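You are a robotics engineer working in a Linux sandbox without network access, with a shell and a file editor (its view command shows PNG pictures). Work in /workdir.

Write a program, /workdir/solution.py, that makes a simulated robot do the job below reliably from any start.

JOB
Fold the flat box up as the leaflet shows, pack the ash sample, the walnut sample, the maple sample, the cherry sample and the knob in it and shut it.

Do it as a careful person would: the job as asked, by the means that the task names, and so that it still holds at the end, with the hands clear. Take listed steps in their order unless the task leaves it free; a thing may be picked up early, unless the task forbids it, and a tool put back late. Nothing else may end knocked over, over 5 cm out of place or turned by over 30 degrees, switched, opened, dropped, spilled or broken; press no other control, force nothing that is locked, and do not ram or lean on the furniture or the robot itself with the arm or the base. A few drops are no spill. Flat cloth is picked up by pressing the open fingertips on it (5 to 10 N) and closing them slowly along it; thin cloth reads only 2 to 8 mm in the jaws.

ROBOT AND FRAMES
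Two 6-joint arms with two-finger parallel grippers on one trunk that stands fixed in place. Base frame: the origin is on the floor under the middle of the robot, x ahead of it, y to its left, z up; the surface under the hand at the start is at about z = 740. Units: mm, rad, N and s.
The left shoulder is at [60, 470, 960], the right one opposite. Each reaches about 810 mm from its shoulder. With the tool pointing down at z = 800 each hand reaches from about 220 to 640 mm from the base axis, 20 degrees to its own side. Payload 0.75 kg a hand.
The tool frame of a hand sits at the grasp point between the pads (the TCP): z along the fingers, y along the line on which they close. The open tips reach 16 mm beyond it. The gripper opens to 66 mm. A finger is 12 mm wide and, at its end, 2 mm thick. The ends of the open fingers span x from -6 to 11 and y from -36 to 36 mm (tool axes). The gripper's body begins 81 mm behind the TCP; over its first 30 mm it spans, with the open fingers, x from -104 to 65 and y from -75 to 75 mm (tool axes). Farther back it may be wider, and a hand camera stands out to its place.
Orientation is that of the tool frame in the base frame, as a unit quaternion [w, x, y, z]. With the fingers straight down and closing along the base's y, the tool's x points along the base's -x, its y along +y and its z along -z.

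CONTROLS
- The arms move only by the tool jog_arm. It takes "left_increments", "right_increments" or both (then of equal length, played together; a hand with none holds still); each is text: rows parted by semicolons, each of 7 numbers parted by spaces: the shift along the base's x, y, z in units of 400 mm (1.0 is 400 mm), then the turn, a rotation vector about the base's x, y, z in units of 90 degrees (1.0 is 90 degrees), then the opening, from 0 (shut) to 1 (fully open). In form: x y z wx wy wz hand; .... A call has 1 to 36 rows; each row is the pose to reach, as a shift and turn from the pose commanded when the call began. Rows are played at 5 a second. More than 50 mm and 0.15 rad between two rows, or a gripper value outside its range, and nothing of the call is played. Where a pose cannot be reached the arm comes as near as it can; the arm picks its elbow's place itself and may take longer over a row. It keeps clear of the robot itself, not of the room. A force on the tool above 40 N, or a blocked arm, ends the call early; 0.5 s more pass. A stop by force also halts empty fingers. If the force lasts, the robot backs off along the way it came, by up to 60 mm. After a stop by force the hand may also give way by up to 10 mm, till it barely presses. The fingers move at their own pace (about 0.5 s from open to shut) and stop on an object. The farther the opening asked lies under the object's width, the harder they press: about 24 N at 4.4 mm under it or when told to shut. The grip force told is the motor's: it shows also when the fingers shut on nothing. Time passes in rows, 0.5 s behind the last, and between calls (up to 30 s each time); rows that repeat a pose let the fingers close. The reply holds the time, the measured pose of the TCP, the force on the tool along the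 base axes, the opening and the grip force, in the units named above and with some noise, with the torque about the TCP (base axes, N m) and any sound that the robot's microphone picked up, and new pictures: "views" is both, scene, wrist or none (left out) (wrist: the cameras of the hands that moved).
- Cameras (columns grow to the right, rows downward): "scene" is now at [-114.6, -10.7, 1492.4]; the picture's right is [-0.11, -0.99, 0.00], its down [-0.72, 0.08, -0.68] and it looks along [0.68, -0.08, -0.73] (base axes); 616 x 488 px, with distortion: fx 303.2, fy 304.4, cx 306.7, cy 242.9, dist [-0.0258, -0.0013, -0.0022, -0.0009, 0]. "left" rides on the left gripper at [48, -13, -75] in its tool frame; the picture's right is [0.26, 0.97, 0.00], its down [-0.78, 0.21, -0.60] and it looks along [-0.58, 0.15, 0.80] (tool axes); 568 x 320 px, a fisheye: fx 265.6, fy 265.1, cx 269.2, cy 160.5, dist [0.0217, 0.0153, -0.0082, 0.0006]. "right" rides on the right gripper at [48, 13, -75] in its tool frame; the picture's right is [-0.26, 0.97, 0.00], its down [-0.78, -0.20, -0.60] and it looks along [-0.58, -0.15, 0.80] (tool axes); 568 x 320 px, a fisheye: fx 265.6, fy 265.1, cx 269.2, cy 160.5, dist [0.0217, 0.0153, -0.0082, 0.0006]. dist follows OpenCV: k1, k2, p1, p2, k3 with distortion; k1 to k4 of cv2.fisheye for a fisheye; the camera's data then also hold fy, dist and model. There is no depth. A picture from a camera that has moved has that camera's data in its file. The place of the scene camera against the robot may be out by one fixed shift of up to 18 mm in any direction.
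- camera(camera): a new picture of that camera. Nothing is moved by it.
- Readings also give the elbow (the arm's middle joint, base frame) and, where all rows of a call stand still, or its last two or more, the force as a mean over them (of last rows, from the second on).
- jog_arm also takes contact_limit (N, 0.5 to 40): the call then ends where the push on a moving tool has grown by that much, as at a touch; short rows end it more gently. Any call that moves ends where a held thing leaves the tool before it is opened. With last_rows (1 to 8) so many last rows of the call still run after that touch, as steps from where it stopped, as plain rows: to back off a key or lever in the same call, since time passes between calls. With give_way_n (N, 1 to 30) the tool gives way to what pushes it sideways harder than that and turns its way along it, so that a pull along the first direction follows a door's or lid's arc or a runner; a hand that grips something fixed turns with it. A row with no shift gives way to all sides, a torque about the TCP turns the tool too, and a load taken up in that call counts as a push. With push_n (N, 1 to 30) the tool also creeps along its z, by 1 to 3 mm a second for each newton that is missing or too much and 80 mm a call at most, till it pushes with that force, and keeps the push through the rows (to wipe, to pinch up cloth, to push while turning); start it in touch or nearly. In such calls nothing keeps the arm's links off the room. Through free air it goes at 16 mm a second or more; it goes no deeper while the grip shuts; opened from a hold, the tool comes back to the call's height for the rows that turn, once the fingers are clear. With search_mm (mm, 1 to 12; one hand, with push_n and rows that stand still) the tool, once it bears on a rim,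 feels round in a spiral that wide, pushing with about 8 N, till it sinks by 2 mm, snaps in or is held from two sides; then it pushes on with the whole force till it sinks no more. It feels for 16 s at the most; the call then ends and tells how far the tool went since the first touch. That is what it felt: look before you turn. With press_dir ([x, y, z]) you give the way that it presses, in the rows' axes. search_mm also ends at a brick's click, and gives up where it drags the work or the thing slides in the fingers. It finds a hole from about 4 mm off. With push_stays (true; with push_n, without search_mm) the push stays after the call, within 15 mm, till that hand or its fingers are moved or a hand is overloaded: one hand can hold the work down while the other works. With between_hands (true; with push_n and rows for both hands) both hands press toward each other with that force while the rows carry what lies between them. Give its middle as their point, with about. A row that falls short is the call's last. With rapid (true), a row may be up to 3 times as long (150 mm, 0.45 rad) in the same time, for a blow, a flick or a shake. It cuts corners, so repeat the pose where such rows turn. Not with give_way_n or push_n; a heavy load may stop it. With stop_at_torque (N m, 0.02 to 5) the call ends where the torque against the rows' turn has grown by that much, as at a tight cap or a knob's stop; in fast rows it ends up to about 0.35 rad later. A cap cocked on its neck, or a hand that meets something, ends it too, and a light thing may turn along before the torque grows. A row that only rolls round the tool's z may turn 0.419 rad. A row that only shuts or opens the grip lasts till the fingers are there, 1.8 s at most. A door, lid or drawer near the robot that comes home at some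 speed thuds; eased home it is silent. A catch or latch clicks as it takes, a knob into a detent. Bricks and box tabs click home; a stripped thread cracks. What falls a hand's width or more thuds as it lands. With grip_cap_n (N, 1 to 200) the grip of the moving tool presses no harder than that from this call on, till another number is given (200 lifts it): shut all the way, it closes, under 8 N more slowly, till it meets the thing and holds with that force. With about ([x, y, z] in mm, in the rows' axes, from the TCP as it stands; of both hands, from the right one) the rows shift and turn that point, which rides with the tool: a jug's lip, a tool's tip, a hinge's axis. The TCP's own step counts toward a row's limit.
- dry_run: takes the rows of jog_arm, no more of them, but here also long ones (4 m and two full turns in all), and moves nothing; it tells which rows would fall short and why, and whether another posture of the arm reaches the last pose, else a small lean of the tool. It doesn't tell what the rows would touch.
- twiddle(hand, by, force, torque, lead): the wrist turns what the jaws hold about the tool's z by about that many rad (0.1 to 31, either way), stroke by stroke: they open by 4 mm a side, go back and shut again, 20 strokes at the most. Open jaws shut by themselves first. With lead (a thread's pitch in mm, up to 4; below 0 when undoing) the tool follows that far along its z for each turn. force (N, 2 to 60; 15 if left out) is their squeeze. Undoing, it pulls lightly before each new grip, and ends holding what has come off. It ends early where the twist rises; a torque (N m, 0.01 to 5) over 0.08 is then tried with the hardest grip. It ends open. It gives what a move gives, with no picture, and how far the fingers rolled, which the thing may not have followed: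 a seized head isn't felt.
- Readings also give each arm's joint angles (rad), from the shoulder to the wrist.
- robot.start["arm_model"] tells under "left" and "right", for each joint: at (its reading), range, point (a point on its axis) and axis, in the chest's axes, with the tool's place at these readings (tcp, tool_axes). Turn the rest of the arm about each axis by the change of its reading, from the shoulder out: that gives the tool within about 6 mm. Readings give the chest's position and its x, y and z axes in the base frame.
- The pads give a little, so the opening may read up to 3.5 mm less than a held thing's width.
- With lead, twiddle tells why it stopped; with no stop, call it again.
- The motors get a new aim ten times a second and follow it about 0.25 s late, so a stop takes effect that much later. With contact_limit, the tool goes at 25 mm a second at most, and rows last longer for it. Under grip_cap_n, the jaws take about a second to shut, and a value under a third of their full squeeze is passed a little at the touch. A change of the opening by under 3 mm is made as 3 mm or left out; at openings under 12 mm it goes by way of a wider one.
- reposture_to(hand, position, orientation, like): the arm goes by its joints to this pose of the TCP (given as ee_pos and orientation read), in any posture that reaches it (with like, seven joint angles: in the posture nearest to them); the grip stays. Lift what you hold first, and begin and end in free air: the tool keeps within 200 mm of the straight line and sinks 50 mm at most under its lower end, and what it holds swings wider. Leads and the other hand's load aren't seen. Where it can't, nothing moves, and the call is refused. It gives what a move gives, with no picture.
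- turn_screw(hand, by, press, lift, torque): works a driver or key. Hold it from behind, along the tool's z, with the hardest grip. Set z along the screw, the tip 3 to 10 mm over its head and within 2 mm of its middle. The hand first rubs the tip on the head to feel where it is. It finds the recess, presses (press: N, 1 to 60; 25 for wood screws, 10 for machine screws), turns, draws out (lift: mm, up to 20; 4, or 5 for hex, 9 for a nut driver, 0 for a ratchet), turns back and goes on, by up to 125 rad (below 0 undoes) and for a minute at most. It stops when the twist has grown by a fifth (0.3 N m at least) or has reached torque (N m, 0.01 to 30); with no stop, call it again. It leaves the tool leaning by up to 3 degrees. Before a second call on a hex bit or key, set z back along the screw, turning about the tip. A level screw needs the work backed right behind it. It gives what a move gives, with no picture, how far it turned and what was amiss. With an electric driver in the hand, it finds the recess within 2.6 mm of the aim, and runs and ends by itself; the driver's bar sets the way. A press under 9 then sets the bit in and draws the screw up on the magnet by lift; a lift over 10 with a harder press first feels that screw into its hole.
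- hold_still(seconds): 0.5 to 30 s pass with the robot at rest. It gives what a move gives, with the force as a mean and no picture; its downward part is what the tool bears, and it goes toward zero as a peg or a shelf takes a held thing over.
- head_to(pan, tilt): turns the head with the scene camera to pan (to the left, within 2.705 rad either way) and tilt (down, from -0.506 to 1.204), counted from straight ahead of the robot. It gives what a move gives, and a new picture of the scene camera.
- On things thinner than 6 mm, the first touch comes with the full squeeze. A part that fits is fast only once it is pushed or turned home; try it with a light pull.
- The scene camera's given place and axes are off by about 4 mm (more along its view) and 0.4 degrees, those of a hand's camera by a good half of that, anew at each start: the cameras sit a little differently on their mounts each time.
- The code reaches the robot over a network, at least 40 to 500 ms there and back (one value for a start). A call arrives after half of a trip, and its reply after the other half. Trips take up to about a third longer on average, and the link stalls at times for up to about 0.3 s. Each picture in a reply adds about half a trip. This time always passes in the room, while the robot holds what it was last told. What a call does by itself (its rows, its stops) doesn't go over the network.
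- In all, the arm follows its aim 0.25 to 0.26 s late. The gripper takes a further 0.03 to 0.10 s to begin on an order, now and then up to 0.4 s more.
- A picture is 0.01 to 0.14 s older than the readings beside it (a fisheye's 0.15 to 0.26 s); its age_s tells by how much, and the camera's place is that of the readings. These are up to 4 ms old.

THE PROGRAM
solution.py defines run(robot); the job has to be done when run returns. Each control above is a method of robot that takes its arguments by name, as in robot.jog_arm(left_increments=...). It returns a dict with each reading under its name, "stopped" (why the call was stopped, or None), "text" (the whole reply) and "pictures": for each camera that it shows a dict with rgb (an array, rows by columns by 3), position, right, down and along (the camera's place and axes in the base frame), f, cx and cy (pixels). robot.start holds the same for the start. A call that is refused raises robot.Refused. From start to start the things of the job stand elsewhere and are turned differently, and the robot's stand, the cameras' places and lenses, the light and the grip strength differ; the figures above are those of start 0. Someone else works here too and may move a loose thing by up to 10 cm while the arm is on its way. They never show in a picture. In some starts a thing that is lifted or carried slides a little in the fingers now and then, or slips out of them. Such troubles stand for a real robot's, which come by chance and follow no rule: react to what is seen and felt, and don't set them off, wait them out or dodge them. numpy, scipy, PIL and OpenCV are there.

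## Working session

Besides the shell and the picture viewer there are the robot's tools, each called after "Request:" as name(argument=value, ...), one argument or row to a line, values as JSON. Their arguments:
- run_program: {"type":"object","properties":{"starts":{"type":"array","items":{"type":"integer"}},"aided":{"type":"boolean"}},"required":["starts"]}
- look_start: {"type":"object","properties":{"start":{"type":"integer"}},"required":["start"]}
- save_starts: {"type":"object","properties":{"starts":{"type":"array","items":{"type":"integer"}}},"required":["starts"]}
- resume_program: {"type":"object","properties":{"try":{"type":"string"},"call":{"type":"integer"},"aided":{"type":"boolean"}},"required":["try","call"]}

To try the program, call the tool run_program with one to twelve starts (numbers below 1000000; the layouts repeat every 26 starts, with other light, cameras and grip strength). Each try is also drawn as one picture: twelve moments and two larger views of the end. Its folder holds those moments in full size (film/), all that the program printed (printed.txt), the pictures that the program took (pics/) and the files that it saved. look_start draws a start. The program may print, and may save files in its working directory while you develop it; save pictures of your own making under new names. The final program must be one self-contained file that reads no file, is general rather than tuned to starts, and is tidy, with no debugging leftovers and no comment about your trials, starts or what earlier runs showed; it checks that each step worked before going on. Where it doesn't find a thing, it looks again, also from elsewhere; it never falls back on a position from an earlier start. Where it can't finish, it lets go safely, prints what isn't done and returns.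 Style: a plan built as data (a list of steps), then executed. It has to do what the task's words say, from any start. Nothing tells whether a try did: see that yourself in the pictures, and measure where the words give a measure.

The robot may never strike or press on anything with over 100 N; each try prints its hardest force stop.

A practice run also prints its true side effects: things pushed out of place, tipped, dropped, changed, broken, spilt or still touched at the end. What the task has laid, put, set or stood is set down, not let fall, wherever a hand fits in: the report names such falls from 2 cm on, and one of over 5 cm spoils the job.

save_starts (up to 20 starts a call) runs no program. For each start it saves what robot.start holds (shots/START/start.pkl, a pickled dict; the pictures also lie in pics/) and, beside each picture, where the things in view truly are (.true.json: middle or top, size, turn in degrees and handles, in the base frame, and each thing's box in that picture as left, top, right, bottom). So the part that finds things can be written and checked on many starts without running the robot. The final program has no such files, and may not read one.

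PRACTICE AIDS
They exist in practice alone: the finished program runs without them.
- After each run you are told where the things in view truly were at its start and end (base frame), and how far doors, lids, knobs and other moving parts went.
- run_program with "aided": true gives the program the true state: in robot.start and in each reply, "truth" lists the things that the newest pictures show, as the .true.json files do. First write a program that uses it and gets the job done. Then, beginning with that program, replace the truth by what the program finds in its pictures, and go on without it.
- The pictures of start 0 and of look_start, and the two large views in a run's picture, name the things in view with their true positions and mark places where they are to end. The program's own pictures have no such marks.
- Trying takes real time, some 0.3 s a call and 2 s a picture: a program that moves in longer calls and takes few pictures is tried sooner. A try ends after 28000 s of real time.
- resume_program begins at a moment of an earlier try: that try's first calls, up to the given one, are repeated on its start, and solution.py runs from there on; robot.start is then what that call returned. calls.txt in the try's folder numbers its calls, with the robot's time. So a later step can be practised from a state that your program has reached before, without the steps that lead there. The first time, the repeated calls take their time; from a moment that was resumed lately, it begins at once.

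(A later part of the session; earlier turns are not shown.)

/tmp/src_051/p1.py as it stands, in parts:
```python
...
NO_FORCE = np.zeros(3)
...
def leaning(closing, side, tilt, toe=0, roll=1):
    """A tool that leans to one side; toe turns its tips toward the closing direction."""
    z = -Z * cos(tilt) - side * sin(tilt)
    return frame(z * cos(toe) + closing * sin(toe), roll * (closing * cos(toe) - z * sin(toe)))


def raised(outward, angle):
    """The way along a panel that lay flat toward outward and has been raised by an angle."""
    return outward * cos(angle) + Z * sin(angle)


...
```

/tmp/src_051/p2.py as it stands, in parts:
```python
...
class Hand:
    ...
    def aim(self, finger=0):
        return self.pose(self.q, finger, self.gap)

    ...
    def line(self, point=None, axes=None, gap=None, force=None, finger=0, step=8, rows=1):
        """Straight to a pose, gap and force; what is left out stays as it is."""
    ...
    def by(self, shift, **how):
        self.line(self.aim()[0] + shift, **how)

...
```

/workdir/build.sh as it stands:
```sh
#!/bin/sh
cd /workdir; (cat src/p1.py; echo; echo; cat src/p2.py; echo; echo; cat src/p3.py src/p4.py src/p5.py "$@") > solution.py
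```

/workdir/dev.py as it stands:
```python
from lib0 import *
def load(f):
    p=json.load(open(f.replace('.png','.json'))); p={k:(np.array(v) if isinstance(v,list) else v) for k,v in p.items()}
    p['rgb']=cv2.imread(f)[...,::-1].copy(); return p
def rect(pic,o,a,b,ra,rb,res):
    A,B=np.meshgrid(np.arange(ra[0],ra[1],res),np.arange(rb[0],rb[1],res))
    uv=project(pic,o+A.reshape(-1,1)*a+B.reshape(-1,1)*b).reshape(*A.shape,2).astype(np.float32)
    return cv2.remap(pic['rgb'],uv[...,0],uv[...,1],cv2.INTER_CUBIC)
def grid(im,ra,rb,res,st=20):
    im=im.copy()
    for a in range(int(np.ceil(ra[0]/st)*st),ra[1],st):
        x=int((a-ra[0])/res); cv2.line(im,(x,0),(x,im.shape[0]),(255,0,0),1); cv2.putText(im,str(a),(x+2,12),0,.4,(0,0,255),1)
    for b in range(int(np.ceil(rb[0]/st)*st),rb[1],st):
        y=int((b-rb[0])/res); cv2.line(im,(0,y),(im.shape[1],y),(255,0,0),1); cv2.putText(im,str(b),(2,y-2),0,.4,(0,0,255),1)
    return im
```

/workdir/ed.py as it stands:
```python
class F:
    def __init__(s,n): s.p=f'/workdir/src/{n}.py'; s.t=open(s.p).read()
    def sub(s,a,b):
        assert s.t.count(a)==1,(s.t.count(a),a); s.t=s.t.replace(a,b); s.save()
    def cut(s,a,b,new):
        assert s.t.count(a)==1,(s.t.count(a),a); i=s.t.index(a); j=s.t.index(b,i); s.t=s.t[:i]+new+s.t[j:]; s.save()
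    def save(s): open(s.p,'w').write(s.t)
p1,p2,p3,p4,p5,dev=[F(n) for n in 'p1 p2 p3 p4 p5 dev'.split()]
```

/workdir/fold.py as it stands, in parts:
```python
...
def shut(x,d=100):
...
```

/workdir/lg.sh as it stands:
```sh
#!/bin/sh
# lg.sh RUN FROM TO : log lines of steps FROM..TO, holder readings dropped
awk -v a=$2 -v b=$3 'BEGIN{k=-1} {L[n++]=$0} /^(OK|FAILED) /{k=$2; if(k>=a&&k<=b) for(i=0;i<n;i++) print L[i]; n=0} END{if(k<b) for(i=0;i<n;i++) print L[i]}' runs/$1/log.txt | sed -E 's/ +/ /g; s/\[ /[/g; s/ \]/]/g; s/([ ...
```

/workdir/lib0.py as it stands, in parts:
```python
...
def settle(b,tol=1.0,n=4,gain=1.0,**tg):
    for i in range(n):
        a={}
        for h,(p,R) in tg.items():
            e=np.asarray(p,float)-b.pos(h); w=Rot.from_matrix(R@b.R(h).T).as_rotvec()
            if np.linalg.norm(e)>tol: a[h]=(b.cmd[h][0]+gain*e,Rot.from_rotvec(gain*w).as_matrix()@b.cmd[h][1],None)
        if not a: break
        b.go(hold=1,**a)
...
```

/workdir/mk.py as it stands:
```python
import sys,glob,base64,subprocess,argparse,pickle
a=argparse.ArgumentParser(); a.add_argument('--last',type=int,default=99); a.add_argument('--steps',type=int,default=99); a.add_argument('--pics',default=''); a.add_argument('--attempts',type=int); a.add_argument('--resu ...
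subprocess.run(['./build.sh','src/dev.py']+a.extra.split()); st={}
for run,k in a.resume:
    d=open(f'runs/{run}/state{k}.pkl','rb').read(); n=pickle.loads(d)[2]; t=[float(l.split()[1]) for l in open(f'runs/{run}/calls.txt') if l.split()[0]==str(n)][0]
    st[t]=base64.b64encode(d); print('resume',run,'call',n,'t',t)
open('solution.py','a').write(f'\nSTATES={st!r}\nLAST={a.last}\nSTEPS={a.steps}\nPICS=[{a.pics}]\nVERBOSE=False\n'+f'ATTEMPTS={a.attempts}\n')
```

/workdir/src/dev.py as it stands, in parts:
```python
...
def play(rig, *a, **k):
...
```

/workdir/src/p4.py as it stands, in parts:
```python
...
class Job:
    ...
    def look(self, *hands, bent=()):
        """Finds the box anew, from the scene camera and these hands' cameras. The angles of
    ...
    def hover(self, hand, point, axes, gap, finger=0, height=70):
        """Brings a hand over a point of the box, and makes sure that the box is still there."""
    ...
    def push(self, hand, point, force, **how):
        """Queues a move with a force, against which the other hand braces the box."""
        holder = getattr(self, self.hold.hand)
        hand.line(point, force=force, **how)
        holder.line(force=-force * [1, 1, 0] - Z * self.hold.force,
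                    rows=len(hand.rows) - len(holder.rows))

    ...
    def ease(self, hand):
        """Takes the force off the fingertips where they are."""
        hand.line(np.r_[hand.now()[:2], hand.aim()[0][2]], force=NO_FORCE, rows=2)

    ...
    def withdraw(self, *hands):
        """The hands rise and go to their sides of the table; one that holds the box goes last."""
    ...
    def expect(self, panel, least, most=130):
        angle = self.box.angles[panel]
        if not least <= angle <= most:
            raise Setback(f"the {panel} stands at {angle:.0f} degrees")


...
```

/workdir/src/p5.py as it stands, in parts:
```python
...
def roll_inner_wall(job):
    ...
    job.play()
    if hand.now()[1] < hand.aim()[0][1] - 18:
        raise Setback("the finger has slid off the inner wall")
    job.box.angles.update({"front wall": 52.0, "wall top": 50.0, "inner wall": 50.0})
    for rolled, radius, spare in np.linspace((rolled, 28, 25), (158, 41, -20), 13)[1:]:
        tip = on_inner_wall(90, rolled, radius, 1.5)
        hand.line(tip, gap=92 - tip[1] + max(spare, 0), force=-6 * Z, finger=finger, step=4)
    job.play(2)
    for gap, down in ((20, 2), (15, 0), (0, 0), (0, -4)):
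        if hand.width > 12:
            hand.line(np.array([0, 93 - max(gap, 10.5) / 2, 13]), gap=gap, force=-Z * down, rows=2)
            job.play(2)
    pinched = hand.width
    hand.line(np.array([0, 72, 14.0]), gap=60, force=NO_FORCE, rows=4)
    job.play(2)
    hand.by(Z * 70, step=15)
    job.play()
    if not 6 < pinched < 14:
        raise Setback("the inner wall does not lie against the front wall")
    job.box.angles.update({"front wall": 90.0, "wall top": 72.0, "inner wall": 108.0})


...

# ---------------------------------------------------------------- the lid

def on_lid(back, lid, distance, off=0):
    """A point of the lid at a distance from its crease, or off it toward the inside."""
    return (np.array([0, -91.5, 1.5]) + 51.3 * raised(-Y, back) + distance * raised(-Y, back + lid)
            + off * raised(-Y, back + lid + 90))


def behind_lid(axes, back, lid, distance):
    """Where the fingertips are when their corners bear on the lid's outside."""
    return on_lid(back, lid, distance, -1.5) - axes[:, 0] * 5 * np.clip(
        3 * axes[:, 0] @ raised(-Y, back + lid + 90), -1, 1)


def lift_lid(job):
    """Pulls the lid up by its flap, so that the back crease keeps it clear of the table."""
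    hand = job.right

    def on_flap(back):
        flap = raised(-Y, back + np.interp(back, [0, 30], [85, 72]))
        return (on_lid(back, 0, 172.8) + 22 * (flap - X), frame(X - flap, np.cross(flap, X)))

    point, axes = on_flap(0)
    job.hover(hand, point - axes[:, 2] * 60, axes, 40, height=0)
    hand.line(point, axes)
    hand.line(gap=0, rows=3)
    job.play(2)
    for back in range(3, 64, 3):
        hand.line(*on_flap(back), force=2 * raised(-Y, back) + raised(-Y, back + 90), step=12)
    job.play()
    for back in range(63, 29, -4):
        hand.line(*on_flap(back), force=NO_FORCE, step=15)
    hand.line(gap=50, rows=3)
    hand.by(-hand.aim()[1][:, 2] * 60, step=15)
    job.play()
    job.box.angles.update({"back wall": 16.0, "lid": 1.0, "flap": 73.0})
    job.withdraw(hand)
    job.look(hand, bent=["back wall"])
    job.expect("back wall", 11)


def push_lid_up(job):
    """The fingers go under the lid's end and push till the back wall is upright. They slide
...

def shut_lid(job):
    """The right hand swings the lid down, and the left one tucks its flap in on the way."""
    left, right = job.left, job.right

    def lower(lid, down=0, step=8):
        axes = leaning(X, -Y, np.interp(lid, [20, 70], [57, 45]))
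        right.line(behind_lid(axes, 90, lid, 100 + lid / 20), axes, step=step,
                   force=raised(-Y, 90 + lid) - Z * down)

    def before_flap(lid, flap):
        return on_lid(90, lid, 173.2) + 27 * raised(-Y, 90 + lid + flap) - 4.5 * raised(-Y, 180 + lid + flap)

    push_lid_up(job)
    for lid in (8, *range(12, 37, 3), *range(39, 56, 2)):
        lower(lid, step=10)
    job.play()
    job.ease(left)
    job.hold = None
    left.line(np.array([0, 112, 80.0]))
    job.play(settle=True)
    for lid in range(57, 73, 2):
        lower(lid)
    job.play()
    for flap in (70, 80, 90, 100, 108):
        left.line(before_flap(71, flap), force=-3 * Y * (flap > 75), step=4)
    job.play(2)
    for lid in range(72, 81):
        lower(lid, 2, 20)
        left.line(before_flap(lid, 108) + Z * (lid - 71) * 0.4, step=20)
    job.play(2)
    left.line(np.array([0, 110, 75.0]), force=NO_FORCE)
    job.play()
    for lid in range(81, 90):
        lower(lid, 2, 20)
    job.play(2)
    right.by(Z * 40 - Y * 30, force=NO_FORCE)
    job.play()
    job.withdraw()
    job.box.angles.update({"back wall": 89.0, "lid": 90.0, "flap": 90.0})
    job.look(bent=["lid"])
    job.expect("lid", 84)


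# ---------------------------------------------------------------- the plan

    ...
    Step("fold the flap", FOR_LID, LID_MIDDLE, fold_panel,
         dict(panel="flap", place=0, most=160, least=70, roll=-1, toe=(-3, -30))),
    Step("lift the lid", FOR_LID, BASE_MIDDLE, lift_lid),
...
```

```bash
cd /workdir && F='s/ r\[[^]]*\] d\[[^]]*\] g0//'; ./lg.sh 053_start4 10 11 | grep -v look | sed -E "$F" | awk 'NR>2' | cut -c1-90 | head -21; echo; ./lg.sh 054_start1 10 11 | sed -E "$F" | cut -c1-130 | awk 'NR>3 && NR<14 || /look/ && /wt/ ; {L[NR]=$0} END{for(i=NR-13;i<NR-7;i++) print L[i]}'; echo; W=170 ./lg.sh 055_start2 22 22 | head -22
```

```text
 375 l[-3.7 87.2 41] d[-3.7 -3.4 -3.7] g66 iw=26 wt=86 fw=90 nfe=90 
 376 l[-0.5 82 10.1] d[-0.5 2.4 -3.4] g25 iw=62 wt=97 fw=89 
 377 l[-0.3 82.6 10.2] d[-0.3 -0.4 -2.8] g23 iw=70 wt=91 
 378 l[-0.4 85.1 10.3] d[-0.4 -0.4 -2.7] g19 iw=86 wt=81 
 379 l[-0.2 89.3 10.5] d[-0.2 1.6 -2.5] g9 iw=110 wt=71 
 380 l[-1.9 70.3 12.3] d[-1.9 -1.7 -1.7] g60 
 381 l[-2.5 69.6 80.9] d[-2.5 -2.4 -3.1] g60 
OK 10 roll the inner wall over the ears call 381 t 823.7 cpu 2 iw=108 nbe=90 fbe=91 wt=70 
 382 l[-1.2 86.2 73.9] d[-1.2 -2.8 -0.1] g35 
 385 l[-3.3 89.7 20.9] d[-3.3 0.7 -3.1] g35 
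 386 l[-0.9 86 17.2] d[-0.9 -3 1.2] g35 
 387 l[-1.7 89.7 14.6] d[-1.7 0.7 -1.4] g9 
 388 l[-1.6 89.5 14.6] d[0.1 -0.2 -0] g9 fw=90 
 389 l[-1.6 89.6 14.4] d[-0 0.1 -0.1] g9 
 390 l[-1.6 89.5 14.4] d[0.1 -0.1 -0.1] g9 
 391 l[-1.6 89.6 13.8] d[-0.1 0.1 -0.6] g9 iw=107 wt=74 
 >> 392 heard: click, click
 392 l[-1.4 89.5 13.1] d[0.2 -0.1 -0.7] g9 iw=101 wt=80 
 393 l[-1.4 90.2 10.4] d[0 0.7 -2.7] g35 
 394 l[-1.4 90 80.6] d[-0 0.5 -2.4] g35 
 395 l[1.1 89.4 86] d[1.1 3.4 -3] g66 

 look353 [408.5 43.1 1] err[0.1 0.1 -0.1] fit[277]/[3] fw 50/51 wt 50/53 iw 24/14
 look356 l [408.2 42.5 1.1] err[-0.2 -0.5 -0.1] fit[292 35]/[2 1] wt 48/53 iw 21/14
 357 l[2.7 154.1 79.3] d[2.7 0.2 0.1] g66 
 358 l[-3.1 88.7 41.7] d[-3.1 -1.9 -3] g66 iw=19 wt=89 fw=90 nfe=90 
 STOP 359 stopped in row 14 (left hand): the held thing left the tool; the commanded pose is now the measured one
 360 l[-0.7 81.5 11.3] d[-0.7 1.9 -2.2] g24 iw=62 wt=97 fw=89 ffe=90 
 361 l[-0.9 81.9 11.3] d[-0.9 -1.1 -1.7] g23 iw=68 wt=93 
 362 l[-0.8 82.7 11.3] d[-0.8 -2.8 -1.7] g21 iw=74 wt=89 
 363 l[-0.8 84 12.1] d[-0.8 -3.8 -0.9] g18 iw=84 wt=82 
 364 l[-0.8 84.5 13.3] d[-0.8 -3.3 0.3] g17 iw=91 wt=78 
 365 l[1.2 67.4 20.4] d[1.2 -4.6 6.4] g60 iw=99 wt=73 
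 366 l[1.8 67.3 89.7] d[1.8 -4.7 5.7] g60 iw=54 wt=56 fw=51 
 look382 [409.3 41.6 1.4] err[0.3 0 -0.2] fit[281]/[2] fw 50/51 wt 56/56 nfe 95/89
 383 l[-3.1 128.5 118.3] d[-3.1 -3 -2.3] g64 
 look385 l [408.7 41 1.5] err[-0.3 -0.4 -0.1] fit[278 32]/[0 1] nfe 95/89
 386 l[-1.4 129.4 69.6] d[-1.4 -2 -1] g64 
 387 l[0.4 92.4 49.9] d[0.4 -3.6 17.6] g64 iw=45 wt=59 fw=84 ffe=94 nfe=141 
 STOP 388 stopped in row 5 (left hand): the force on the tool passed its limit at 40 N (the readings are from after the stop); the
 388 l[-0.1 77.3 50.8] d[-0.1 -2.3 37.3] g37 iw=52 wt=51 fw=86 

 648 l[-74.4 205.3 162.6] d[4.2 0.6 4.9] g66 wt=86 fs=89 iw=94 fw=90 ns=90 fbe=91 ffe=90 nbe=91 nfe=90 flap=76 nw=95 lid=5 [413.9 124.5 1.3]
 look652 [420.9 129.3 1.5] err[0.4 1.5 0.2] fit[259]/[1] nfe 95/90
 653 l[-1.8 83.5 120] d[-1.8 1.5 -4] g60 fw=89 bw=31 
 look658 l [419.5 129.8 1.4] err[-1 2.1 0.1] fit[257 153]/[0 2] nfe 95/90
 659 l[-3.1 82.6 69.5] d[-3.1 0.6 -1.5] g60 
 663 l[-3.4 83.6 60.8] d[-3.4 1.6 -2.2] g60 
 667 l[-2.6 86.6 55.3] d[-2.6 4.6 -3.7] g60 
 671 r[-8.4 -376 119.3] d[-8.4 0.1 -8.2] g50 
 look676 r [421.4 129.7 1.5] err[0.9 1.9 0.1] fit[249 23]/[0 0] nfe 95/90
 677 r[-3 -337.9 75.8] d[-3 -1.8 -1.7] g50 
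 681 r[7 -63 196.8] d[7 -0.3 -9.2] g50 lid=14 
 685 r[8.6 -10.2 105.5] d[8.6 -4.3 -10.1] g50 lid=60 bw=90 
 689 l[1.5 110.7 81.8] d[1.5 -1.3 1.8] g60 
 693 r[7.1 6.5 81.6] d[7.1 -3 -9.9] g50 lid=77 [413.4 127.9 0.9]
 697 l[0.5 73.9 83.7] d[0.5 -3.3 1.4] g60 flap=70 lid=82 bw=87 [414.6 123.4 0.9]
 701 l[1.2 74.7 63.9] d[1.2 -5.1 4.8] g60 r[4.9 11.5 64.6] d[4.9 -2.7 -11.2] g50 flap=24 lid=88 bw=89 
 705 l[0.1 110.6 75.4] d[0.1 0.6 0.4] g60 flap=30 
 709 r[6.4 16.8 63.1] d[6.4 0.3 3.4] g50 flap=11 [415.8 126.6 0.8]
 713 r[6.4 -17.3 83] d[6.4 -3.7 -16.7] g50 flap=37 lid=78 bw=86 [412.6 118.4 0.9]
 717 l[-80 203.2 159.2] d[-0.5 -1 1.5] g66 fbe=89 nbe=89 
 721 r[-93.4 -456.8 167.7] d[4.5 -4.5 6.9] g66 lid=54 bw=52 
 look725 [419.8 122.3 0.9] err[0.5 1 0.2] fit[147]/[82] bw 87/52 lid 7/54 flap 89/37 nfe 95/90
```

```bash
cd /workdir && ls runs/055_start2/pics | grep png | tr '\n' ' ' | cut -c1-900; grep -E "camera" runs/055_start2/calls.txt | awk '$1>647 && $1<726{printf $1" "}'
```

```text
709_scene.png 710_left.png 711_right.png 712_scene.png 714_scene.png 715_left.png 716_right.png 717_scene.png 718_left.png 720_scene.png 721_left.png 722_right.png 724_scene.png 725_left.png 726_right.png 728_scene.png 729_left.png 730_right.png 732_scene.png 733_left.png 734_right.png 735_scene.png 736_right.png 738_scene.png 739_left.png 740_right.png 742_scene.png 743_left.png 744_right.png 746_scene.png 747_left.png 748_right.png 750_scene.png 751_left.png 752_right.png 754_scene.png 755_left.png 756_right.png 758_scene.png 759_left.png 760_right.png 762_scene.png 763_left.png 764_right.png 766_scene.png 767_left.png 768_right.png 770_scene.png 771_left.png 772_right.png 774_scene.png 775_left.png 776_right.png 778_scene.png 779_left.png 780_right.png 782_scene.png 783_left.png 784_right.png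 785_scene.png 787_scene.png 788_left.png 789_right.png 791_scene.png 792_left.png 793_right.p
649 650 651 652 654 655 656 657 658 660 661 662 664 665 666 668 669 670 672 673 674 675 676 678 679 680 682 683 684 686 687 688 690 691 692 694 695 696 698 699 700 702 703 704 706 707 708 710 711 712 714 715 716 718 719 720 722 723 724 725 
```

```bash
cd /workdir && python3 - <<'EOF'
from PIL import Image
d='runs/055_start2/pics/'
o=Image.new('RGB',(1200,585))
for k,n in enumerate((709,746,754)):
    o.paste(Image.open(d+f'{n}_scene.png').crop((130,150,330,330)).resize((400,360),Image.LANCZOS),(400*k,0))
for k,n in enumerate((718,751,755)):
    o.paste(Image.open(d+f'{n}_left.png').resize((400,225),Image.LANCZOS),(400*k,360))
o.save('/tmp/a.png')
EOF
```

```text
(no output)
```

View /tmp/a.png

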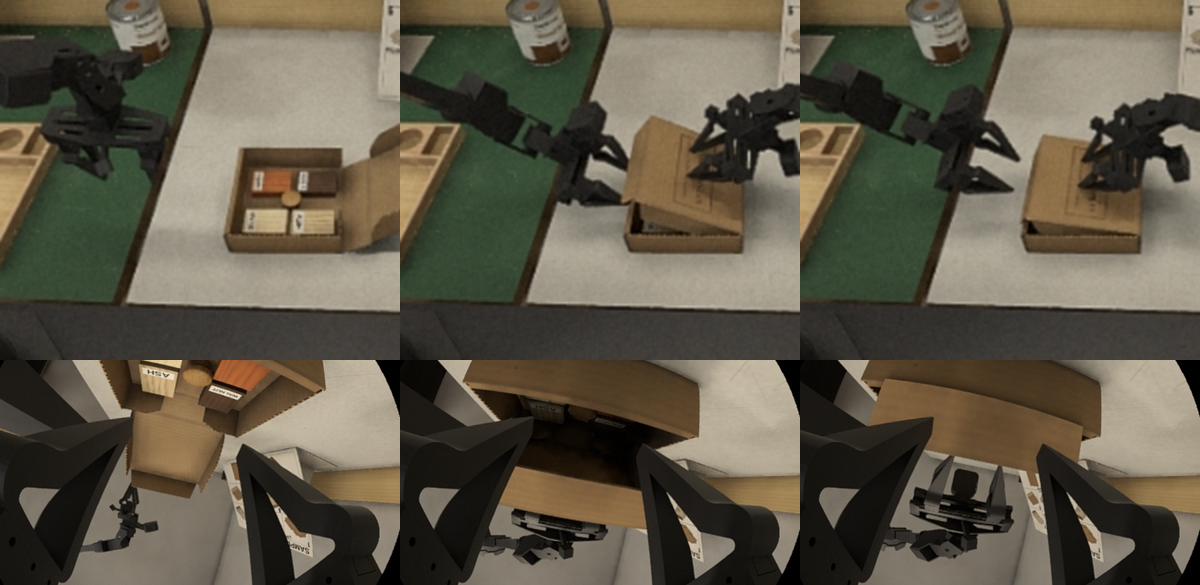

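```bash
cd /workdir && python3 - <<'EOF'
from ed import *
p5.cut('    for gap, down in ((20, 2), (15, 0)','    hand.line(np.array([0, 72, 14.0])','''    for gap, push in ((18, 3), (0, 8), (0, 12), (0, 15), (22, 6), (0, 15), (0, 15), (0, 15)):
        if hand.width > 12:             # the tabs scrape over the base, so the arm helps
            job.push(hand, np.array([0, 93 - max(gap, 14) / 2, 12]), Y * push, gap=gap, rows=3)
            job.play(2 if gap else 6)
    pinched = hand.width
    job.push(hand, hand.aim()[0], NO_FORCE, rows=3)
''')
p5.sub('hand.line(np.array([0, 72, 14.0]), gap=60, force=NO_FORCE, rows=4)','hand.line(np.array([0, 72, 14.0]), gap=60, rows=4)')
p5.cut('def shut_lid(','# ---------------------------------------------------------------- the plan','''def shut_lid(job):
    """The right hand swings the lid down, and the left one tucks its flap in on the way."""
    left, right, angles = job.left, job.right, job.box.angles

    def lower(lid, forward=1, down=0, step=10):
        axes = leaning(X, -Y, np.interp(lid, [20, 70], [57, 45]))
        right.line(behind_lid(axes, 90, lid, 100 + lid / 20), axes, step=step,
                   force=raised(-Y, 90 + lid) * forward - Z * down)

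    def before_flap(lid, flap):
        return on_lid(90, lid, 173.2) + 27 * raised(-Y, 90 + lid + flap) - 4.5 * raised(-Y, 180 + lid + flap)

    if angles["lid"] < 25:
        push_lid_up(job)
    else:                               # it has sprung open again
        axes = leaning(X, -Y, 57)
        job.hover(right, behind_lid(axes, 45, 25, 100), axes, 50, height=0)
    for lid in range(10, 71, 3):
        lower(lid)
        if lid in (19, 37, 52, 64, 70):
            job.play(settle=True)
        if lid == 52:
            angles.update(SPRUNG)
            job.ease(left)
            job.hold = None
            left.line(np.array([0, 125, 70.0]))
            left.line(np.array([0, 125, 115.0]))
            job.play(settle=True)
    left.line(before_flap(70, 25))
    job.play(settle=True)
    for flap in range(40, 111, 10):
        left.line(before_flap(70, flap), force=-3 * Y * (flap > 75), step=4)
    job.play(2)
    for lid in range(71, 81):
        lower(lid, 2, 1, 20)
        left.line(before_flap(lid, 110) + Z * (lid - 70) * 0.4, step=20)
    job.play(2)
    left.line(np.array([0, 110, 75.0]), force=NO_FORCE)
    job.play()
    for lid in range(81, 91):
        lower(lid, 1, 1, 20)
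    job.play(2)
    right.by(Z * 40, force=NO_FORCE)
    job.play()
    job.withdraw()
    angles.update(SHUT)
    try:
        job.look(bent=["lid"])
        job.expect("lid", 84)
    except Setback:
        angles.update(SPRUNG)
        raise


''')
p5.sub('''# ---------------------------------------------------------------- the lid
''','''# ---------------------------------------------------------------- the lid

SHUT = {"back wall": 89.0, "lid": 90.0, "flap": 90.0}
SPRUNG = {"back wall": 52.0, "lid": 52.0, "flap": 55.0}

''')
EOF
python3 mk.py --steps 2 --attempts 2 --resume 052_start1 9 --resume 052_start2 21
```

```text
resume 052_start1 call 352 t 813.3
resume 052_start2 call 647 t 1291.9
```

Request:
resume_program(
  try="052_start1",
  call=352,
  aided=true,
)

```text
start 1: the program ran to its end; ended at 878 s after 32 calls; force stops 0; side effects: sample box is still touched; picture: runs/056_start1/film.png
truly, at the start (base frame, mm): flat box middle [387.0, -221.0, 741.0], turned 170.0 degrees; ash sample middle [346.0, 66.0, 749.0], turned -91.0 degrees; flat box inside top [387.0, -223.0, 743.0], turned 170.0 degrees; walnut sample middle [445.0, 63.0, 749.0], turned -68.0 degrees; maple sample middle [600.0, 85.0, 749.0], turned -103.0 degrees; cherry sample middle [393.0, 185.0, 749.0], turned -124.0 degrees; knob middle [558.0, 172.0, 754.0], turned -58.0 degrees; flat box right front ear middle [292.0, -86.0, 741.0], turned to -0.0 degrees (shut 90.0, open 0.0); flat box right side middle [272.0, -201.0, 741.0], turned to 0.0 degrees (shut 90.0, open 0.0); flat box front wall middle [407.0, -106.0, 741.0], turned to -0.0 degrees (shut 90.0, open 0.0); flat box wall top middle [412.0, -77.0, 741.0], turned to -0.0 degrees (shut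 90.0, open 0.0); flat box inner wall middle [417.0, -49.0, 741.0], turned to -0.0 degrees (shut 90.0, open 0.0); flat box right back ear middle [252.0, -316.0, 741.0], turned to 0.0 degrees (shut 90.0, open 0.0); flat box back wall middle [367.0, -337.0, 741.0], turned to -0.0 degrees (shut 90.0, open 0.0); flat box left front ear middle [523.0, -126.0, 741.0], turned to -0.0 degrees (shut 90.0, open 0.0); flat box left side middle [503.0, -241.0, 741.0], turned to 0.0 degrees (shut 90.0, open 0.0)
truly, at the end (base frame, mm): flat box middle [403.0, 43.0, 741.0], turned -179.0 degrees; ash sample middle [391.0, 307.0, 749.0], turned -180.0 degrees; flat box inside top [403.0, 42.0, 743.0], turned -179.0 degrees; walnut sample middle [462.0, 307.0, 749.0], turned -180.0 degrees; maple sample middle [608.0, 306.0, 749.0], turned -180.0 degrees; cherry sample middle [319.0, 308.0, 749.0], turned -180.0 degrees; knob middle [533.0, 306.0, 754.0], turned -117.0 degrees; flat box wall top middle [402.0, 132.0, 793.0], turned to 86.8 degrees (shut 90.0, open 0.0); flat box back wall middle [405.0, -74.0, 741.0], turned to 0.0 degrees (shut 90.0, open 0.0); flat box left back ear middle [467.0, -43.0, 766.0], turned to 92.2 degrees (shut 90.0, open 0.0); flat box right back ear middle [342.0, -45.0, 767.0], turned to 92.0 degrees (shut 90.0, open 0.0); flat box inner wall middle [402.0, 128.0, 768.0], turned to 92.4 degrees (shut 90.0, open 0.0); flat box front wall middle [402.0, 135.0, 767.0], turned to 89.5 degrees (shut 90.0, open 0.0); flat box right front ear middle [340.0, 131.0, 767.0], turned to 89.6 degrees (shut 90.0, open 0.0); flat box left side middle [494.0, 45.0, 767.0], turned to 91.4 degrees (shut 90.0, open 0.0); flat box right side middle [312.0, 42.0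, 767.0], turned to 90.2 degrees (shut 90.0, open 0.0)
truly, parts that move: flat box right front ear turns from 90 (shut) to 0 (open) degrees: -0 at the start, -0 to 90.3 on the way, 89.6 at the end; flat box right side turns from 90 (shut) to 0 (open) degrees: 0 at the start, 0 to 90.3 on the way, 90.2 at the end; flat box front wall turns from 90 (shut) to 0 (open) degrees: -0 at the start, -0 to 90.5 on the way, 89.5 at the end; flat box wall top turns from 90 (shut) to 0 (open) degrees: -0 at the start, -0 to 97.7 on the way, 86.8 at the end; flat box inner wall turns from 90 (shut) to 0 (open) degrees: -0 at the start, -0 to 109.4 on the way, 92.4 at the end; flat box right back ear turns from 90 (shut) to 0 (open) degrees: 0 at the start, 0 to 92.1 on the way, 92 at the end; flat box back wall turns from 90 (shut) to 0 (open) degrees: -0 at the start, -0 to -0 on the way, 0 at the end; flat box left front ear turns from 90 (shut) to 0 (open) degrees: -0 at the start, -0 to 92.1 on the way, 89.6 at the end
```

Request:
resume_program(
  try="052_start2",
  call=647,
  aided=true,
)

```text
start 2: the program ran to its end; ended at 1426 s after 57 calls; force stops 1, the hardest at 40 N; side effects: none; picture: runs/057_start2/film.png
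truly, at the start (base frame, mm): flat box middle [428.0, -236.0, 741.0], turned -174.0 degrees; ash sample middle [310.0, 25.0, 749.0], turned -95.0 degrees; flat box inside top [428.0, -238.0, 743.0], turned -174.0 degrees; walnut sample middle [407.0, 33.0, 749.0], turned -83.0 degrees; maple sample middle [550.0, 11.0, 749.0], turned -78.0 degrees; cherry sample middle [403.0, 141.0, 749.0], turned -96.0 degrees; knob middle [543.0, 102.0, 754.0], turned -83.0 degrees; flat box right side middle [311.0, -249.0, 741.0], turned to 0.0 degrees (shut 90.0, open 0.0); flat box front wall middle [415.0, -120.0, 741.0], turned to -0.0 degrees (shut 90.0, open 0.0); flat box right front ear middle [299.0, -132.0, 741.0], turned to -0.0 degrees (shut 90.0, open 0.0); flat box wall top middle [412.0, -91.0, 741.0], turned to -0.0 degrees (shut 90.0, open 0.0); flat box inner wall middle [410.0, -63.0, 741.0], turned to -0.0 degrees (shut 90.0, open 0.0); flat box back wall middle [440.0, -353.0, 741.0], turned to -0.0 degrees (shut 90.0, open 0.0); flat box right back ear middle [324.0, -365.0, 741.0], turned to 0.0 degrees (shut 90.0, open 0.0); flat box left side middle [544.0, -224.0, 741.0], turned to 0.0 degrees (shut 90.0, open 0.0); flat box left front ear middle [532.0, -107.0, 741.0], turned to -0.0 degrees (shut 90.0, open 0.0)
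truly, at the end (base frame, mm): flat box middle [429.0, 141.0, 741.0], turned -177.0 degrees; ash sample middle [386.0, 107.0, 752.0], turned -175.0 degrees; flat box inside top [429.0, 140.0, 743.0], turned -177.0 degrees; walnut sample middle [476.0, 111.0, 752.0], turned -177.0 degrees; maple sample middle [385.0, 177.0, 752.0], turned -177.0 degrees; cherry sample middle [470.0, 181.0, 752.0], turned -176.0 degrees; knob middle [432.0, 140.0, 757.0], turned -114.0 degrees; flat box wall top middle [424.0, 230.0, 793.0], turned to 85.6 degrees (shut 90.0, open 0.0); flat box front wall middle [424.0, 233.0, 767.0], turned to 89.5 degrees (shut 90.0, open 0.0); flat box inner wall middle [425.0, 226.0, 768.0], turned to 93.5 degrees (shut 90.0, open 0.0); flat box right side middle [338.0, 137.0, 767.0], turned to 89.7 degrees (shut 90.0, open 0.0); flat box lid flap middle [431.0, 99.0, 938.0], turned to 89.6 degrees (shut 90.0, open 0.0); flat box right lid wing middle [347.0, 65.0, 860.0], turned to 94.1 degrees (shut 90.0, open 0.0); flat box lid middle [434.0, 49.0, 864.0], turned to 56.8 degrees (shut 90.0, open 0.0); flat box left side middle [521.0, 146.0, 767.0], turned to 89.0 degrees (shut 90.0, open 0.0); flat box right back ear middle [371.0, 51.0, 767.0], turned to 91.4 degrees (shut 90.0, open 0.0)
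truly, parts that move: flat box right side turns from 90 (shut) to 0 (open) degrees: 0 at the start, 0 to 89.7 on the way, 89.7 at the end; flat box front wall turns from 90 (shut) to 0 (open) degrees: -0 at the start, -0 to 90.5 on the way, 89.5 at the end; flat box right front ear turns from 90 (shut) to 0 (open) degrees: -0 at the start, -0 to 89.6 on the way, 89.6 at the end; flat box wall top turns from 90 (shut) to 0 (open) degrees: -0 at the start, -0 to 85.7 on the way, 85.6 at the end; flat box inner wall turns from 90 (shut) to 0 (open) degrees: -0 at the start, -0 to 93.5 on the way, 93.5 at the end; flat box back wall turns from 90 (shut) to 0 (open) degrees: -0 at the start, -0 to 90.5 on the way, 53.4 at the end; flat box right back ear turns from 90 (shut) to 0 (open) degrees: 0 at the start, 0 to 91.4 on the way, 91.4 at the end; flat box left side turns from 90 (shut) to 0 (open) degrees: 0 at the start, 0 to 89.6 on the way, 89 at the end
shut the lid: the box is not to be seen
shut the lid: stopped in row 5 (right hand): the force on the tool passed its limit at 40 N (the readings are from after the stop); the commanded pose
FAILED 22 shut the lid call 704 t 1425.9 cpu 4 wt=86 fs=89 iw=94 ns=90 fbe=108 nbe=91 nfe=90 bw=53 lid=57 flap=90 nw=94 fw=86 fw=90
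```

```bash
cd /workdir && F='s/ r\[[^]]*\] d\[[^]]*\] g0//'; ./lg.sh 056_start1 10 10 | grep -v look | sed -E "$F" | awk 'NR>3' | cut -c1-90 | head -10; echo; W=150 ./lg.sh 057_start2 22 22 | awk 'NR>10' | head -20
```

```text
 STOP 359 stopped in row 14 (left hand): the held thing left the tool; the commanded pose 
 360 l[-0.6 81.2 13.5] d[-0.6 1.6 0] g24 iw=60 wt=98 
 361 l[-0.2 81.5 13.5] d[-0.2 -2.5 1.5] g22 iw=65 wt=95 fw=89 ffe=90 
 362 l[0.5 87.5 15.2] d[0.5 1.5 3.2] g9 iw=109 wt=71 
 363 l[1.4 66.8 20] d[1.4 -5.2 6] g60 [403.4 43.4 1]
 364 l[-0.3 66.5 89.2] d[-0.3 -5.5 5.2] g60 
OK 10 roll the inner wall over the ears call 364 t 841.8 cpu 2 iw=109 fbe=92 nbe=92 wt=70 

 660 r[7.3 -63.8 196.5] d[7.3 -1.1 -9.4] g50 lid=14 
 661 r[8.9 -66.3 137.8] d[8.9 -4.2 -7.9] g50 bw=90 lid=20 
 662 r[5.6 -35 129.8] d[5.6 -3.6 -5.3] g50 lid=39 
 663 r[-0.5 -9.5 119.1] d[-0.5 0.2 -0.3] g50 lid=54 
 664 l[-1.2 124.2 115.7] d[-1.2 -0.8 0.7] g60 [413 126 1.2]
 665 r[-2.7 5.5 101.8] d[-2.7 1.5 -1.3] g50 lid=65 [412.4 128.6 1.5]
 666 r[-2.4 9.9 92.3] d[-2.4 1.1 -0.9] g50 lid=71 
 667 l[-0.7 98.4 113.2] d[-0.7 -0.1 -0.9] g60 
 668 l[0.7 72.5 87.8] d[0.7 -3.3 2.8] g60 lid=78 flap=93 [412.7 122.4 1.6]
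 669 l[-0.4 75.3 60.7] d[-0.4 -3.5 1.2] g60 r[-3.4 16.4 74.8] d[-3.4 2.2 -1.1] g50 lid=86 [412.3 119.9 1.3]
 670 l[0.3 109.5 75.3] d[0.3 -0.5 0.3] g60 flap=91 
 671 r[-3.7 18.3 55.6] d[-3.7 1.7 -2.3] g50 lid=93 flap=90 
 672 r[-3.5 17.4 89.7] d[-3.5 0.9 -8.2] g50 lid=79 
 673 l[-80.4 203.1 159.6] d[-0.8 -0.6 1.9] g66 
 674 r[-102.7 -454.8 169.9] d[-5.4 -2 9.2] g66 lid=56 
 look675 [420.1 124.9 1.4] err[0.9 1.9 0.1] fit[139]/[81] lid 9/56 nfe 95/90
shut the lid: the box is not to be seen
 676 l[-82.9 203.7 260.2] d[-0.8 -2.8 0.7] g66 
 677 r[-98.9 -448.4 269] d[2.8 1.9 -1] g66 
 678 l[-79.6 204.5 157.2] d[-1.5 -4.4 -0.5] g66 
```

```bash
cd /workdir && ls runs | grep 043; tail -32 runs/043_start21/printed.txt | sed -E 's/ +/ /g' | cut -c1-170; grep -n "def tuckflap" -A32 fold.py | cut -c1-170
```

```text
043_start21
under r[ -0.1 -282.8 67.2] F[-2. -1. 1.] g49.8/0.0 box [422, 127, 741] 179 top=88 fw=90 in=91 flap=73 Fw=89 Nw=88 Fs=90 Ns=90
raised 48 r[ 1.7 -232. 144.1] F[-0. 1. -2.] g49.8/0.1 box [422, 127, 741] 179 
{'bw': 32.4, 'lid': 0.6, 'flap': 72.7}
raised 75 r[ 0.5 -151.1 196.2] F[-3. -3. 0.] g49.8/0.0 box [422, 127, 741] 179 lid=4
{'bw': 32.4, 'lid': 4.3, 'flap': 72.7}
raised 99 r[ 1.5 -64.5 204.4] F[-4. -5. 1.] g49.8/0.1 box [422, 127, 741] 179 lid=12
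{'bw': 90.5, 'lid': 11.6, 'flap': 72.7}
lam 36 r[ 2.3 -35.6 134.4] F[-4. -6. 1.] g49.8/0.0 l[-1.9 92.6 53.2] F[-1. 1. 8.] g60.4/0.1 box [422, 127, 742] 179 lid=35 bw=90 Fbe=91 Nbe=92
 {'bw': 90.5, 'lid': 35.5, 'flap': 72.7, 'Nw': 88.3, 'Fw': 89.1, 'Nbe': 92.5, 'Fbe': 90.8}
lam 55 r[ 1.7 -8.6 113.7] F[-4. -7. 0.] g49.8/0.0 l[-1.9 92.6 53.2] F[1. 0. 9.] g60.4/0.4 box [422, 127, 741] 179 lid=55
 {'bw': 90.5, 'lid': 54.8, 'flap': 72.7, 'Nw': 88.3, 'Fw': 89.1, 'Nbe': 92.5, 'Fbe': 90.8}
lam 71 r[ 0.7 6.6 89. ] F[-5. -7. 2.] g49.8/0.2 l[ -3. 107.9 78.8] F[ 2. -1. -3.] g60.2/0.0 box [422, 127, 741] 179 lid=71
 {'bw': 90.5, 'lid': 71.2, 'flap': 72.7, 'Nw': 88.3, 'Fw': 89.1, 'Nbe': 92.5, 'Fbe': 90.8}
SAVED s15 t 952.3
flap in r[-1.2 14.5 88. ] F[-5. -7. 2.] g49.8/0.1 l[ 0.3 78.1 85.1] F[-3. 3. 2.] g60.2/0.1 box [422, 120, 741] 179 flap=89 lid=78 bw=86 Nbe=89
 {'bw': 86.0, 'lid': 78.1, 'flap': 89.3, 'Nw': 88.3, 'Fw': 89.1, 'Nbe': 89.4, 'Fbe': 89.4}
lowered r[-1.9 19. 84.1] F[ -6. -12. 11.] g50.0/0.1 l[ 2.1 84.1 60.8] F[-3. 6. 2.] g60.2/0.0 box [422, 117, 741] 179 flap=97 lid=75 bw=90
 {'bw': 90.5, 'lid': 75.4, 'flap': 97.0, 'Nw': 88.2, 'Fw': 88.9, 'Nbe': 90.1, 'Fbe': 90.1}
left off r[-2.3 17.9 72.7] F[-1. -1. 2.] g49.8/0.5 l[ -1. 110.2 73.9] F[ 5. -0. -3.] g60.2/0.0 box [422, 117, 741] 179 lid=83 flap=94
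 {'bw': 89.3, 'lid': 82.8, 'flap': 94.3, 'Nw': 88.2, 'Fw': 88.9, 'Nbe': 90.1, 'Fbe': 90.1}
down r[-3.3 15.3 53.3] F[-3. -4. 6.] g49.8/0.1 l[ -1.1 110.3 73.9] F[ 3. -1. -3.] g60.2/0.1 box [422, 117, 741] 179 lid=93 flap=88
 {'bw': 89.6, 'lid': 92.6, 'flap': 87.5, 'Nw': 88.2, 'Fw': 88.9, 'Nbe': 90.1, 'Fbe': 90.1}
pressed r[-3.3 15.3 53.3] F[-3. -4. 6.] g49.8/0.1 l[-2.7 71.3 54.5] F[ 2. -3. 11.] g60.0/0.1 box [422, 117, 741] 179 
 {'bw': 89.6, 'lid': 92.6, 'flap': 87.5, 'Nw': 88.2, 'Fw': 88.9, 'Nbe': 90.1, 'Fbe': 90.1}
right off r[ -1.7 -17.2 88.1] F[ 5. 7. -2.] g49.8/0.1 l[-2.9 71.3 54.5] F[ 2. -2. 13.] g60.0/0.0 box [422, 117, 741] 179 flap=85 lid=94 bw=88
 {'bw': 87.6, 'lid': 94.5, 'flap': 85.3, 'Nw': 88.1, 'Fw': 88.9, 'Nbe': 89.5, 'Fbe': 89.5}
left off r[ 0.8 -20.8 88.1] F[ 5. 6. -1.] g49.8/0.1 l[ 1.8 66.7 107.2] F[ 1. -0. -2.] g60.2/0.0 box [419, 121, 741] 179 
 {'bw': 87.6, 'lid': 94.4, 'flap': 85.4, 'Nw': 88.1, 'Fw': 88.9, 'Nbe': 89.5, 'Fbe': 89.5}
end r[ -82.3 -455.1 162. ] F[ 2. 2. -0.] g66.0/0.0 l[-95.2 205.5 162.7] F[ 3. -1. -1.] g66.0/0.0 box [419, 121, 741] 179 
 {'bw': 87.6, 'lid': 94.4, 'flap': 85.4, 'Nw': 88.1, 'Fw': 88.9, 'Nbe': 89.5, 'Fbe': 89.5}
170:def tuckflap(x,d=100):
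171-    g=x.g; r,l=g.right,g.left; U,V=x.B[:,0],x.B[:,1]; e=lambda a:-V*np.cos(rad(a))+Z*np.sin(rad(a)); x.touch=('flap','lid','bw','top','fw','in'); Rr=lambda lam:lean(U
172-    def st(tag): x.box(); x.rep(tag,r,l); print('    ',{k:x.A.get(k) for k in ('bw','lid','flap','Nw','Fw','Nbe','Fbe')})
173-    fl=lambda lam,f:chain(x,90,lam,173.2)+27*e(90+lam+f)-4.5*e(180+lam+f)
174-    for f in (70,80,90,100,108): l.line(fl(71,f),step=4,force=-V*3*(f>75))
175-    g.play(2); st('flap in')
176-    for lam in range(72,81): r.line(lidtip(x,Rr(lam),90,lam,d+lam/20),force=e(90+lam)-2*Z,step=20); l.line(fl(lam,108)+Z*(lam-71)*.4,step=20)
177-    g.play(2); st('lowered')
178-    l.line(x.W(0,110,75),force=[0,0,0]); g.play(); st('left off')
179-    for lam in range(81,91): r.line(lidtip(x,Rr(lam),90,lam,d+lam/20),force=e(90+lam)-4*Z,step=20)
180-    g.play(2); st('down')
181-    l.line(x.W(0,100,85)); l.line(x.W(0,72,80)); l.line(x.W(0,72,58),step=4); l.line(force=[0,0,-10],n=3); g.play(2); st('pressed')
182-    r.by(Z*40-V*30,force=[0,0,0]); g.play(); st('right off'); l.by(Z*50,force=[0,0,0],step=5); g.play(); st('left off'); away(g,l); away(g,r); g.last=x.r.hold_still(s
```

```bash
cd /workdir && python3 - <<'EOF'
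from ed import *
p5.sub('dict(panel="flap", place=0, most=160, least=70, roll=-1, toe=(-3, -30))','dict(panel="flap", place=0, most=120, least=45, roll=-1, toe=(-3, -15))')
p5.sub('''        flap = raised(-Y, back + np.interp(back, [0, 30], [85, 72]))''','''        flap = raised(-Y, back + 64)''')
p5.sub('{"back wall": 16.0, "lid": 1.0, "flap": 73.0}','{"back wall": 16.0, "lid": 1.0, "flap": 60.0}')
p5.cut('def shut_lid(','    job.withdraw()\n    angles.update(SHUT)','''def push_sprung_lid_up(job):
    """Once the lid is creased, its wings pass the ears only if the back wall itself is pushed."""
    hand, axes = job.right, leaning(X, -Y, 50)
    start = np.array([0, -150, 38.0])
    job.hover(hand, start, axes, 50, height=20)
    hand.line(start, axes)
    job.play(settle=True)
    for lid, distance in ((0, -10), (0, 0), (30, 5), (55, 12), (57, 100)):
        hand.line(behind_lid(axes, 90, lid, distance), force=2 * Y, step=6)
    job.play(settle=True)


def shut_lid(job):
    """The right hand swings the lid down, and the left one tucks its flap in on the way. It is
    the flap's spring against the front wall that keeps the lid shut."""
    left, right, angles = job.left, job.right, job.box.angles

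    def lower(lid, forward=1, down=0, **how):
        axes = leaning(X, -Y, np.interp(lid, [20, 70], [57, 45]))
        right.line(behind_lid(axes, 90, lid, 100 + lid / 20), axes,
                   force=raised(-Y, 90 + lid) * forward + raised(-Y, 180 + lid) * down, **how)

    def tuck(lid, flap, push):
        """The hands push against each other, so that the box stays where it is."""
        lower(lid, 1 + 0.6 * push, 0.6 * push, step=20)
        left.line(on_lid(90, lid, 173.2) + 27 * raised(-Y, 90 + lid + flap)
                  - 4.5 * raised(-Y, 180 + lid + flap), force=push * (0.35 * Z - Y))

    if angles["lid"] < 25:
        push_lid_up(job)
        for stage in np.reshape(range(10, 53, 3), (3, -1)):
            for lid in stage:
                lower(lid, step=10)
            job.play(settle=True)
    else:
        push_sprung_lid_up(job)
    angles.update(SPRUNG)
    job.ease(left)
    job.hold = None
    left.line(np.array([0, 125, 70.0]))
    left.line(np.array([0, 125, 115.0]))
    job.play(settle=True)
    for lid in (63, 69):
        lower(lid, step=5)
        job.play(settle=True)
    tuck(69, 25, 0)
    job.play(settle=True)
    for flap in range(35, 111, 5):
        tuck(69, flap, np.interp(flap, [55, 105], [0, 6]))
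    job.play(2)
    for lid in np.arange(70, 79.1, 0.75):
        tuck(lid, 110, 6)
    job.play(2)
    tuck(79, 105, 3)
    tuck(79, 100, 0)
    left.line(np.array([0, 110, 75.0]))
    job.play()
    lower(90, step=2)
    job.play(2)
    lower(90, 0, rows=2)
    right.by(Z * 16, step=2)
    right.by(Z * 30)
    job.play()
''')
EOF
./build.sh && (timeout 500 python3 mock.py fold 0 0 0 2>&1 | tail -9 | grep -v pack | cut -c1-150); python3 mk.py --attempts 2 --pics 22
```

```text
SETBACK the right hand cannot reach [ 390. -201.  798.]
SETBACK the right hand cannot reach [ 390. -201.  798.]
SETBACK the right hand cannot reach [ 390. -201.  798.]
SETBACK the right hand cannot reach [ 390. -201.  798.]
shut the lid           807 
```

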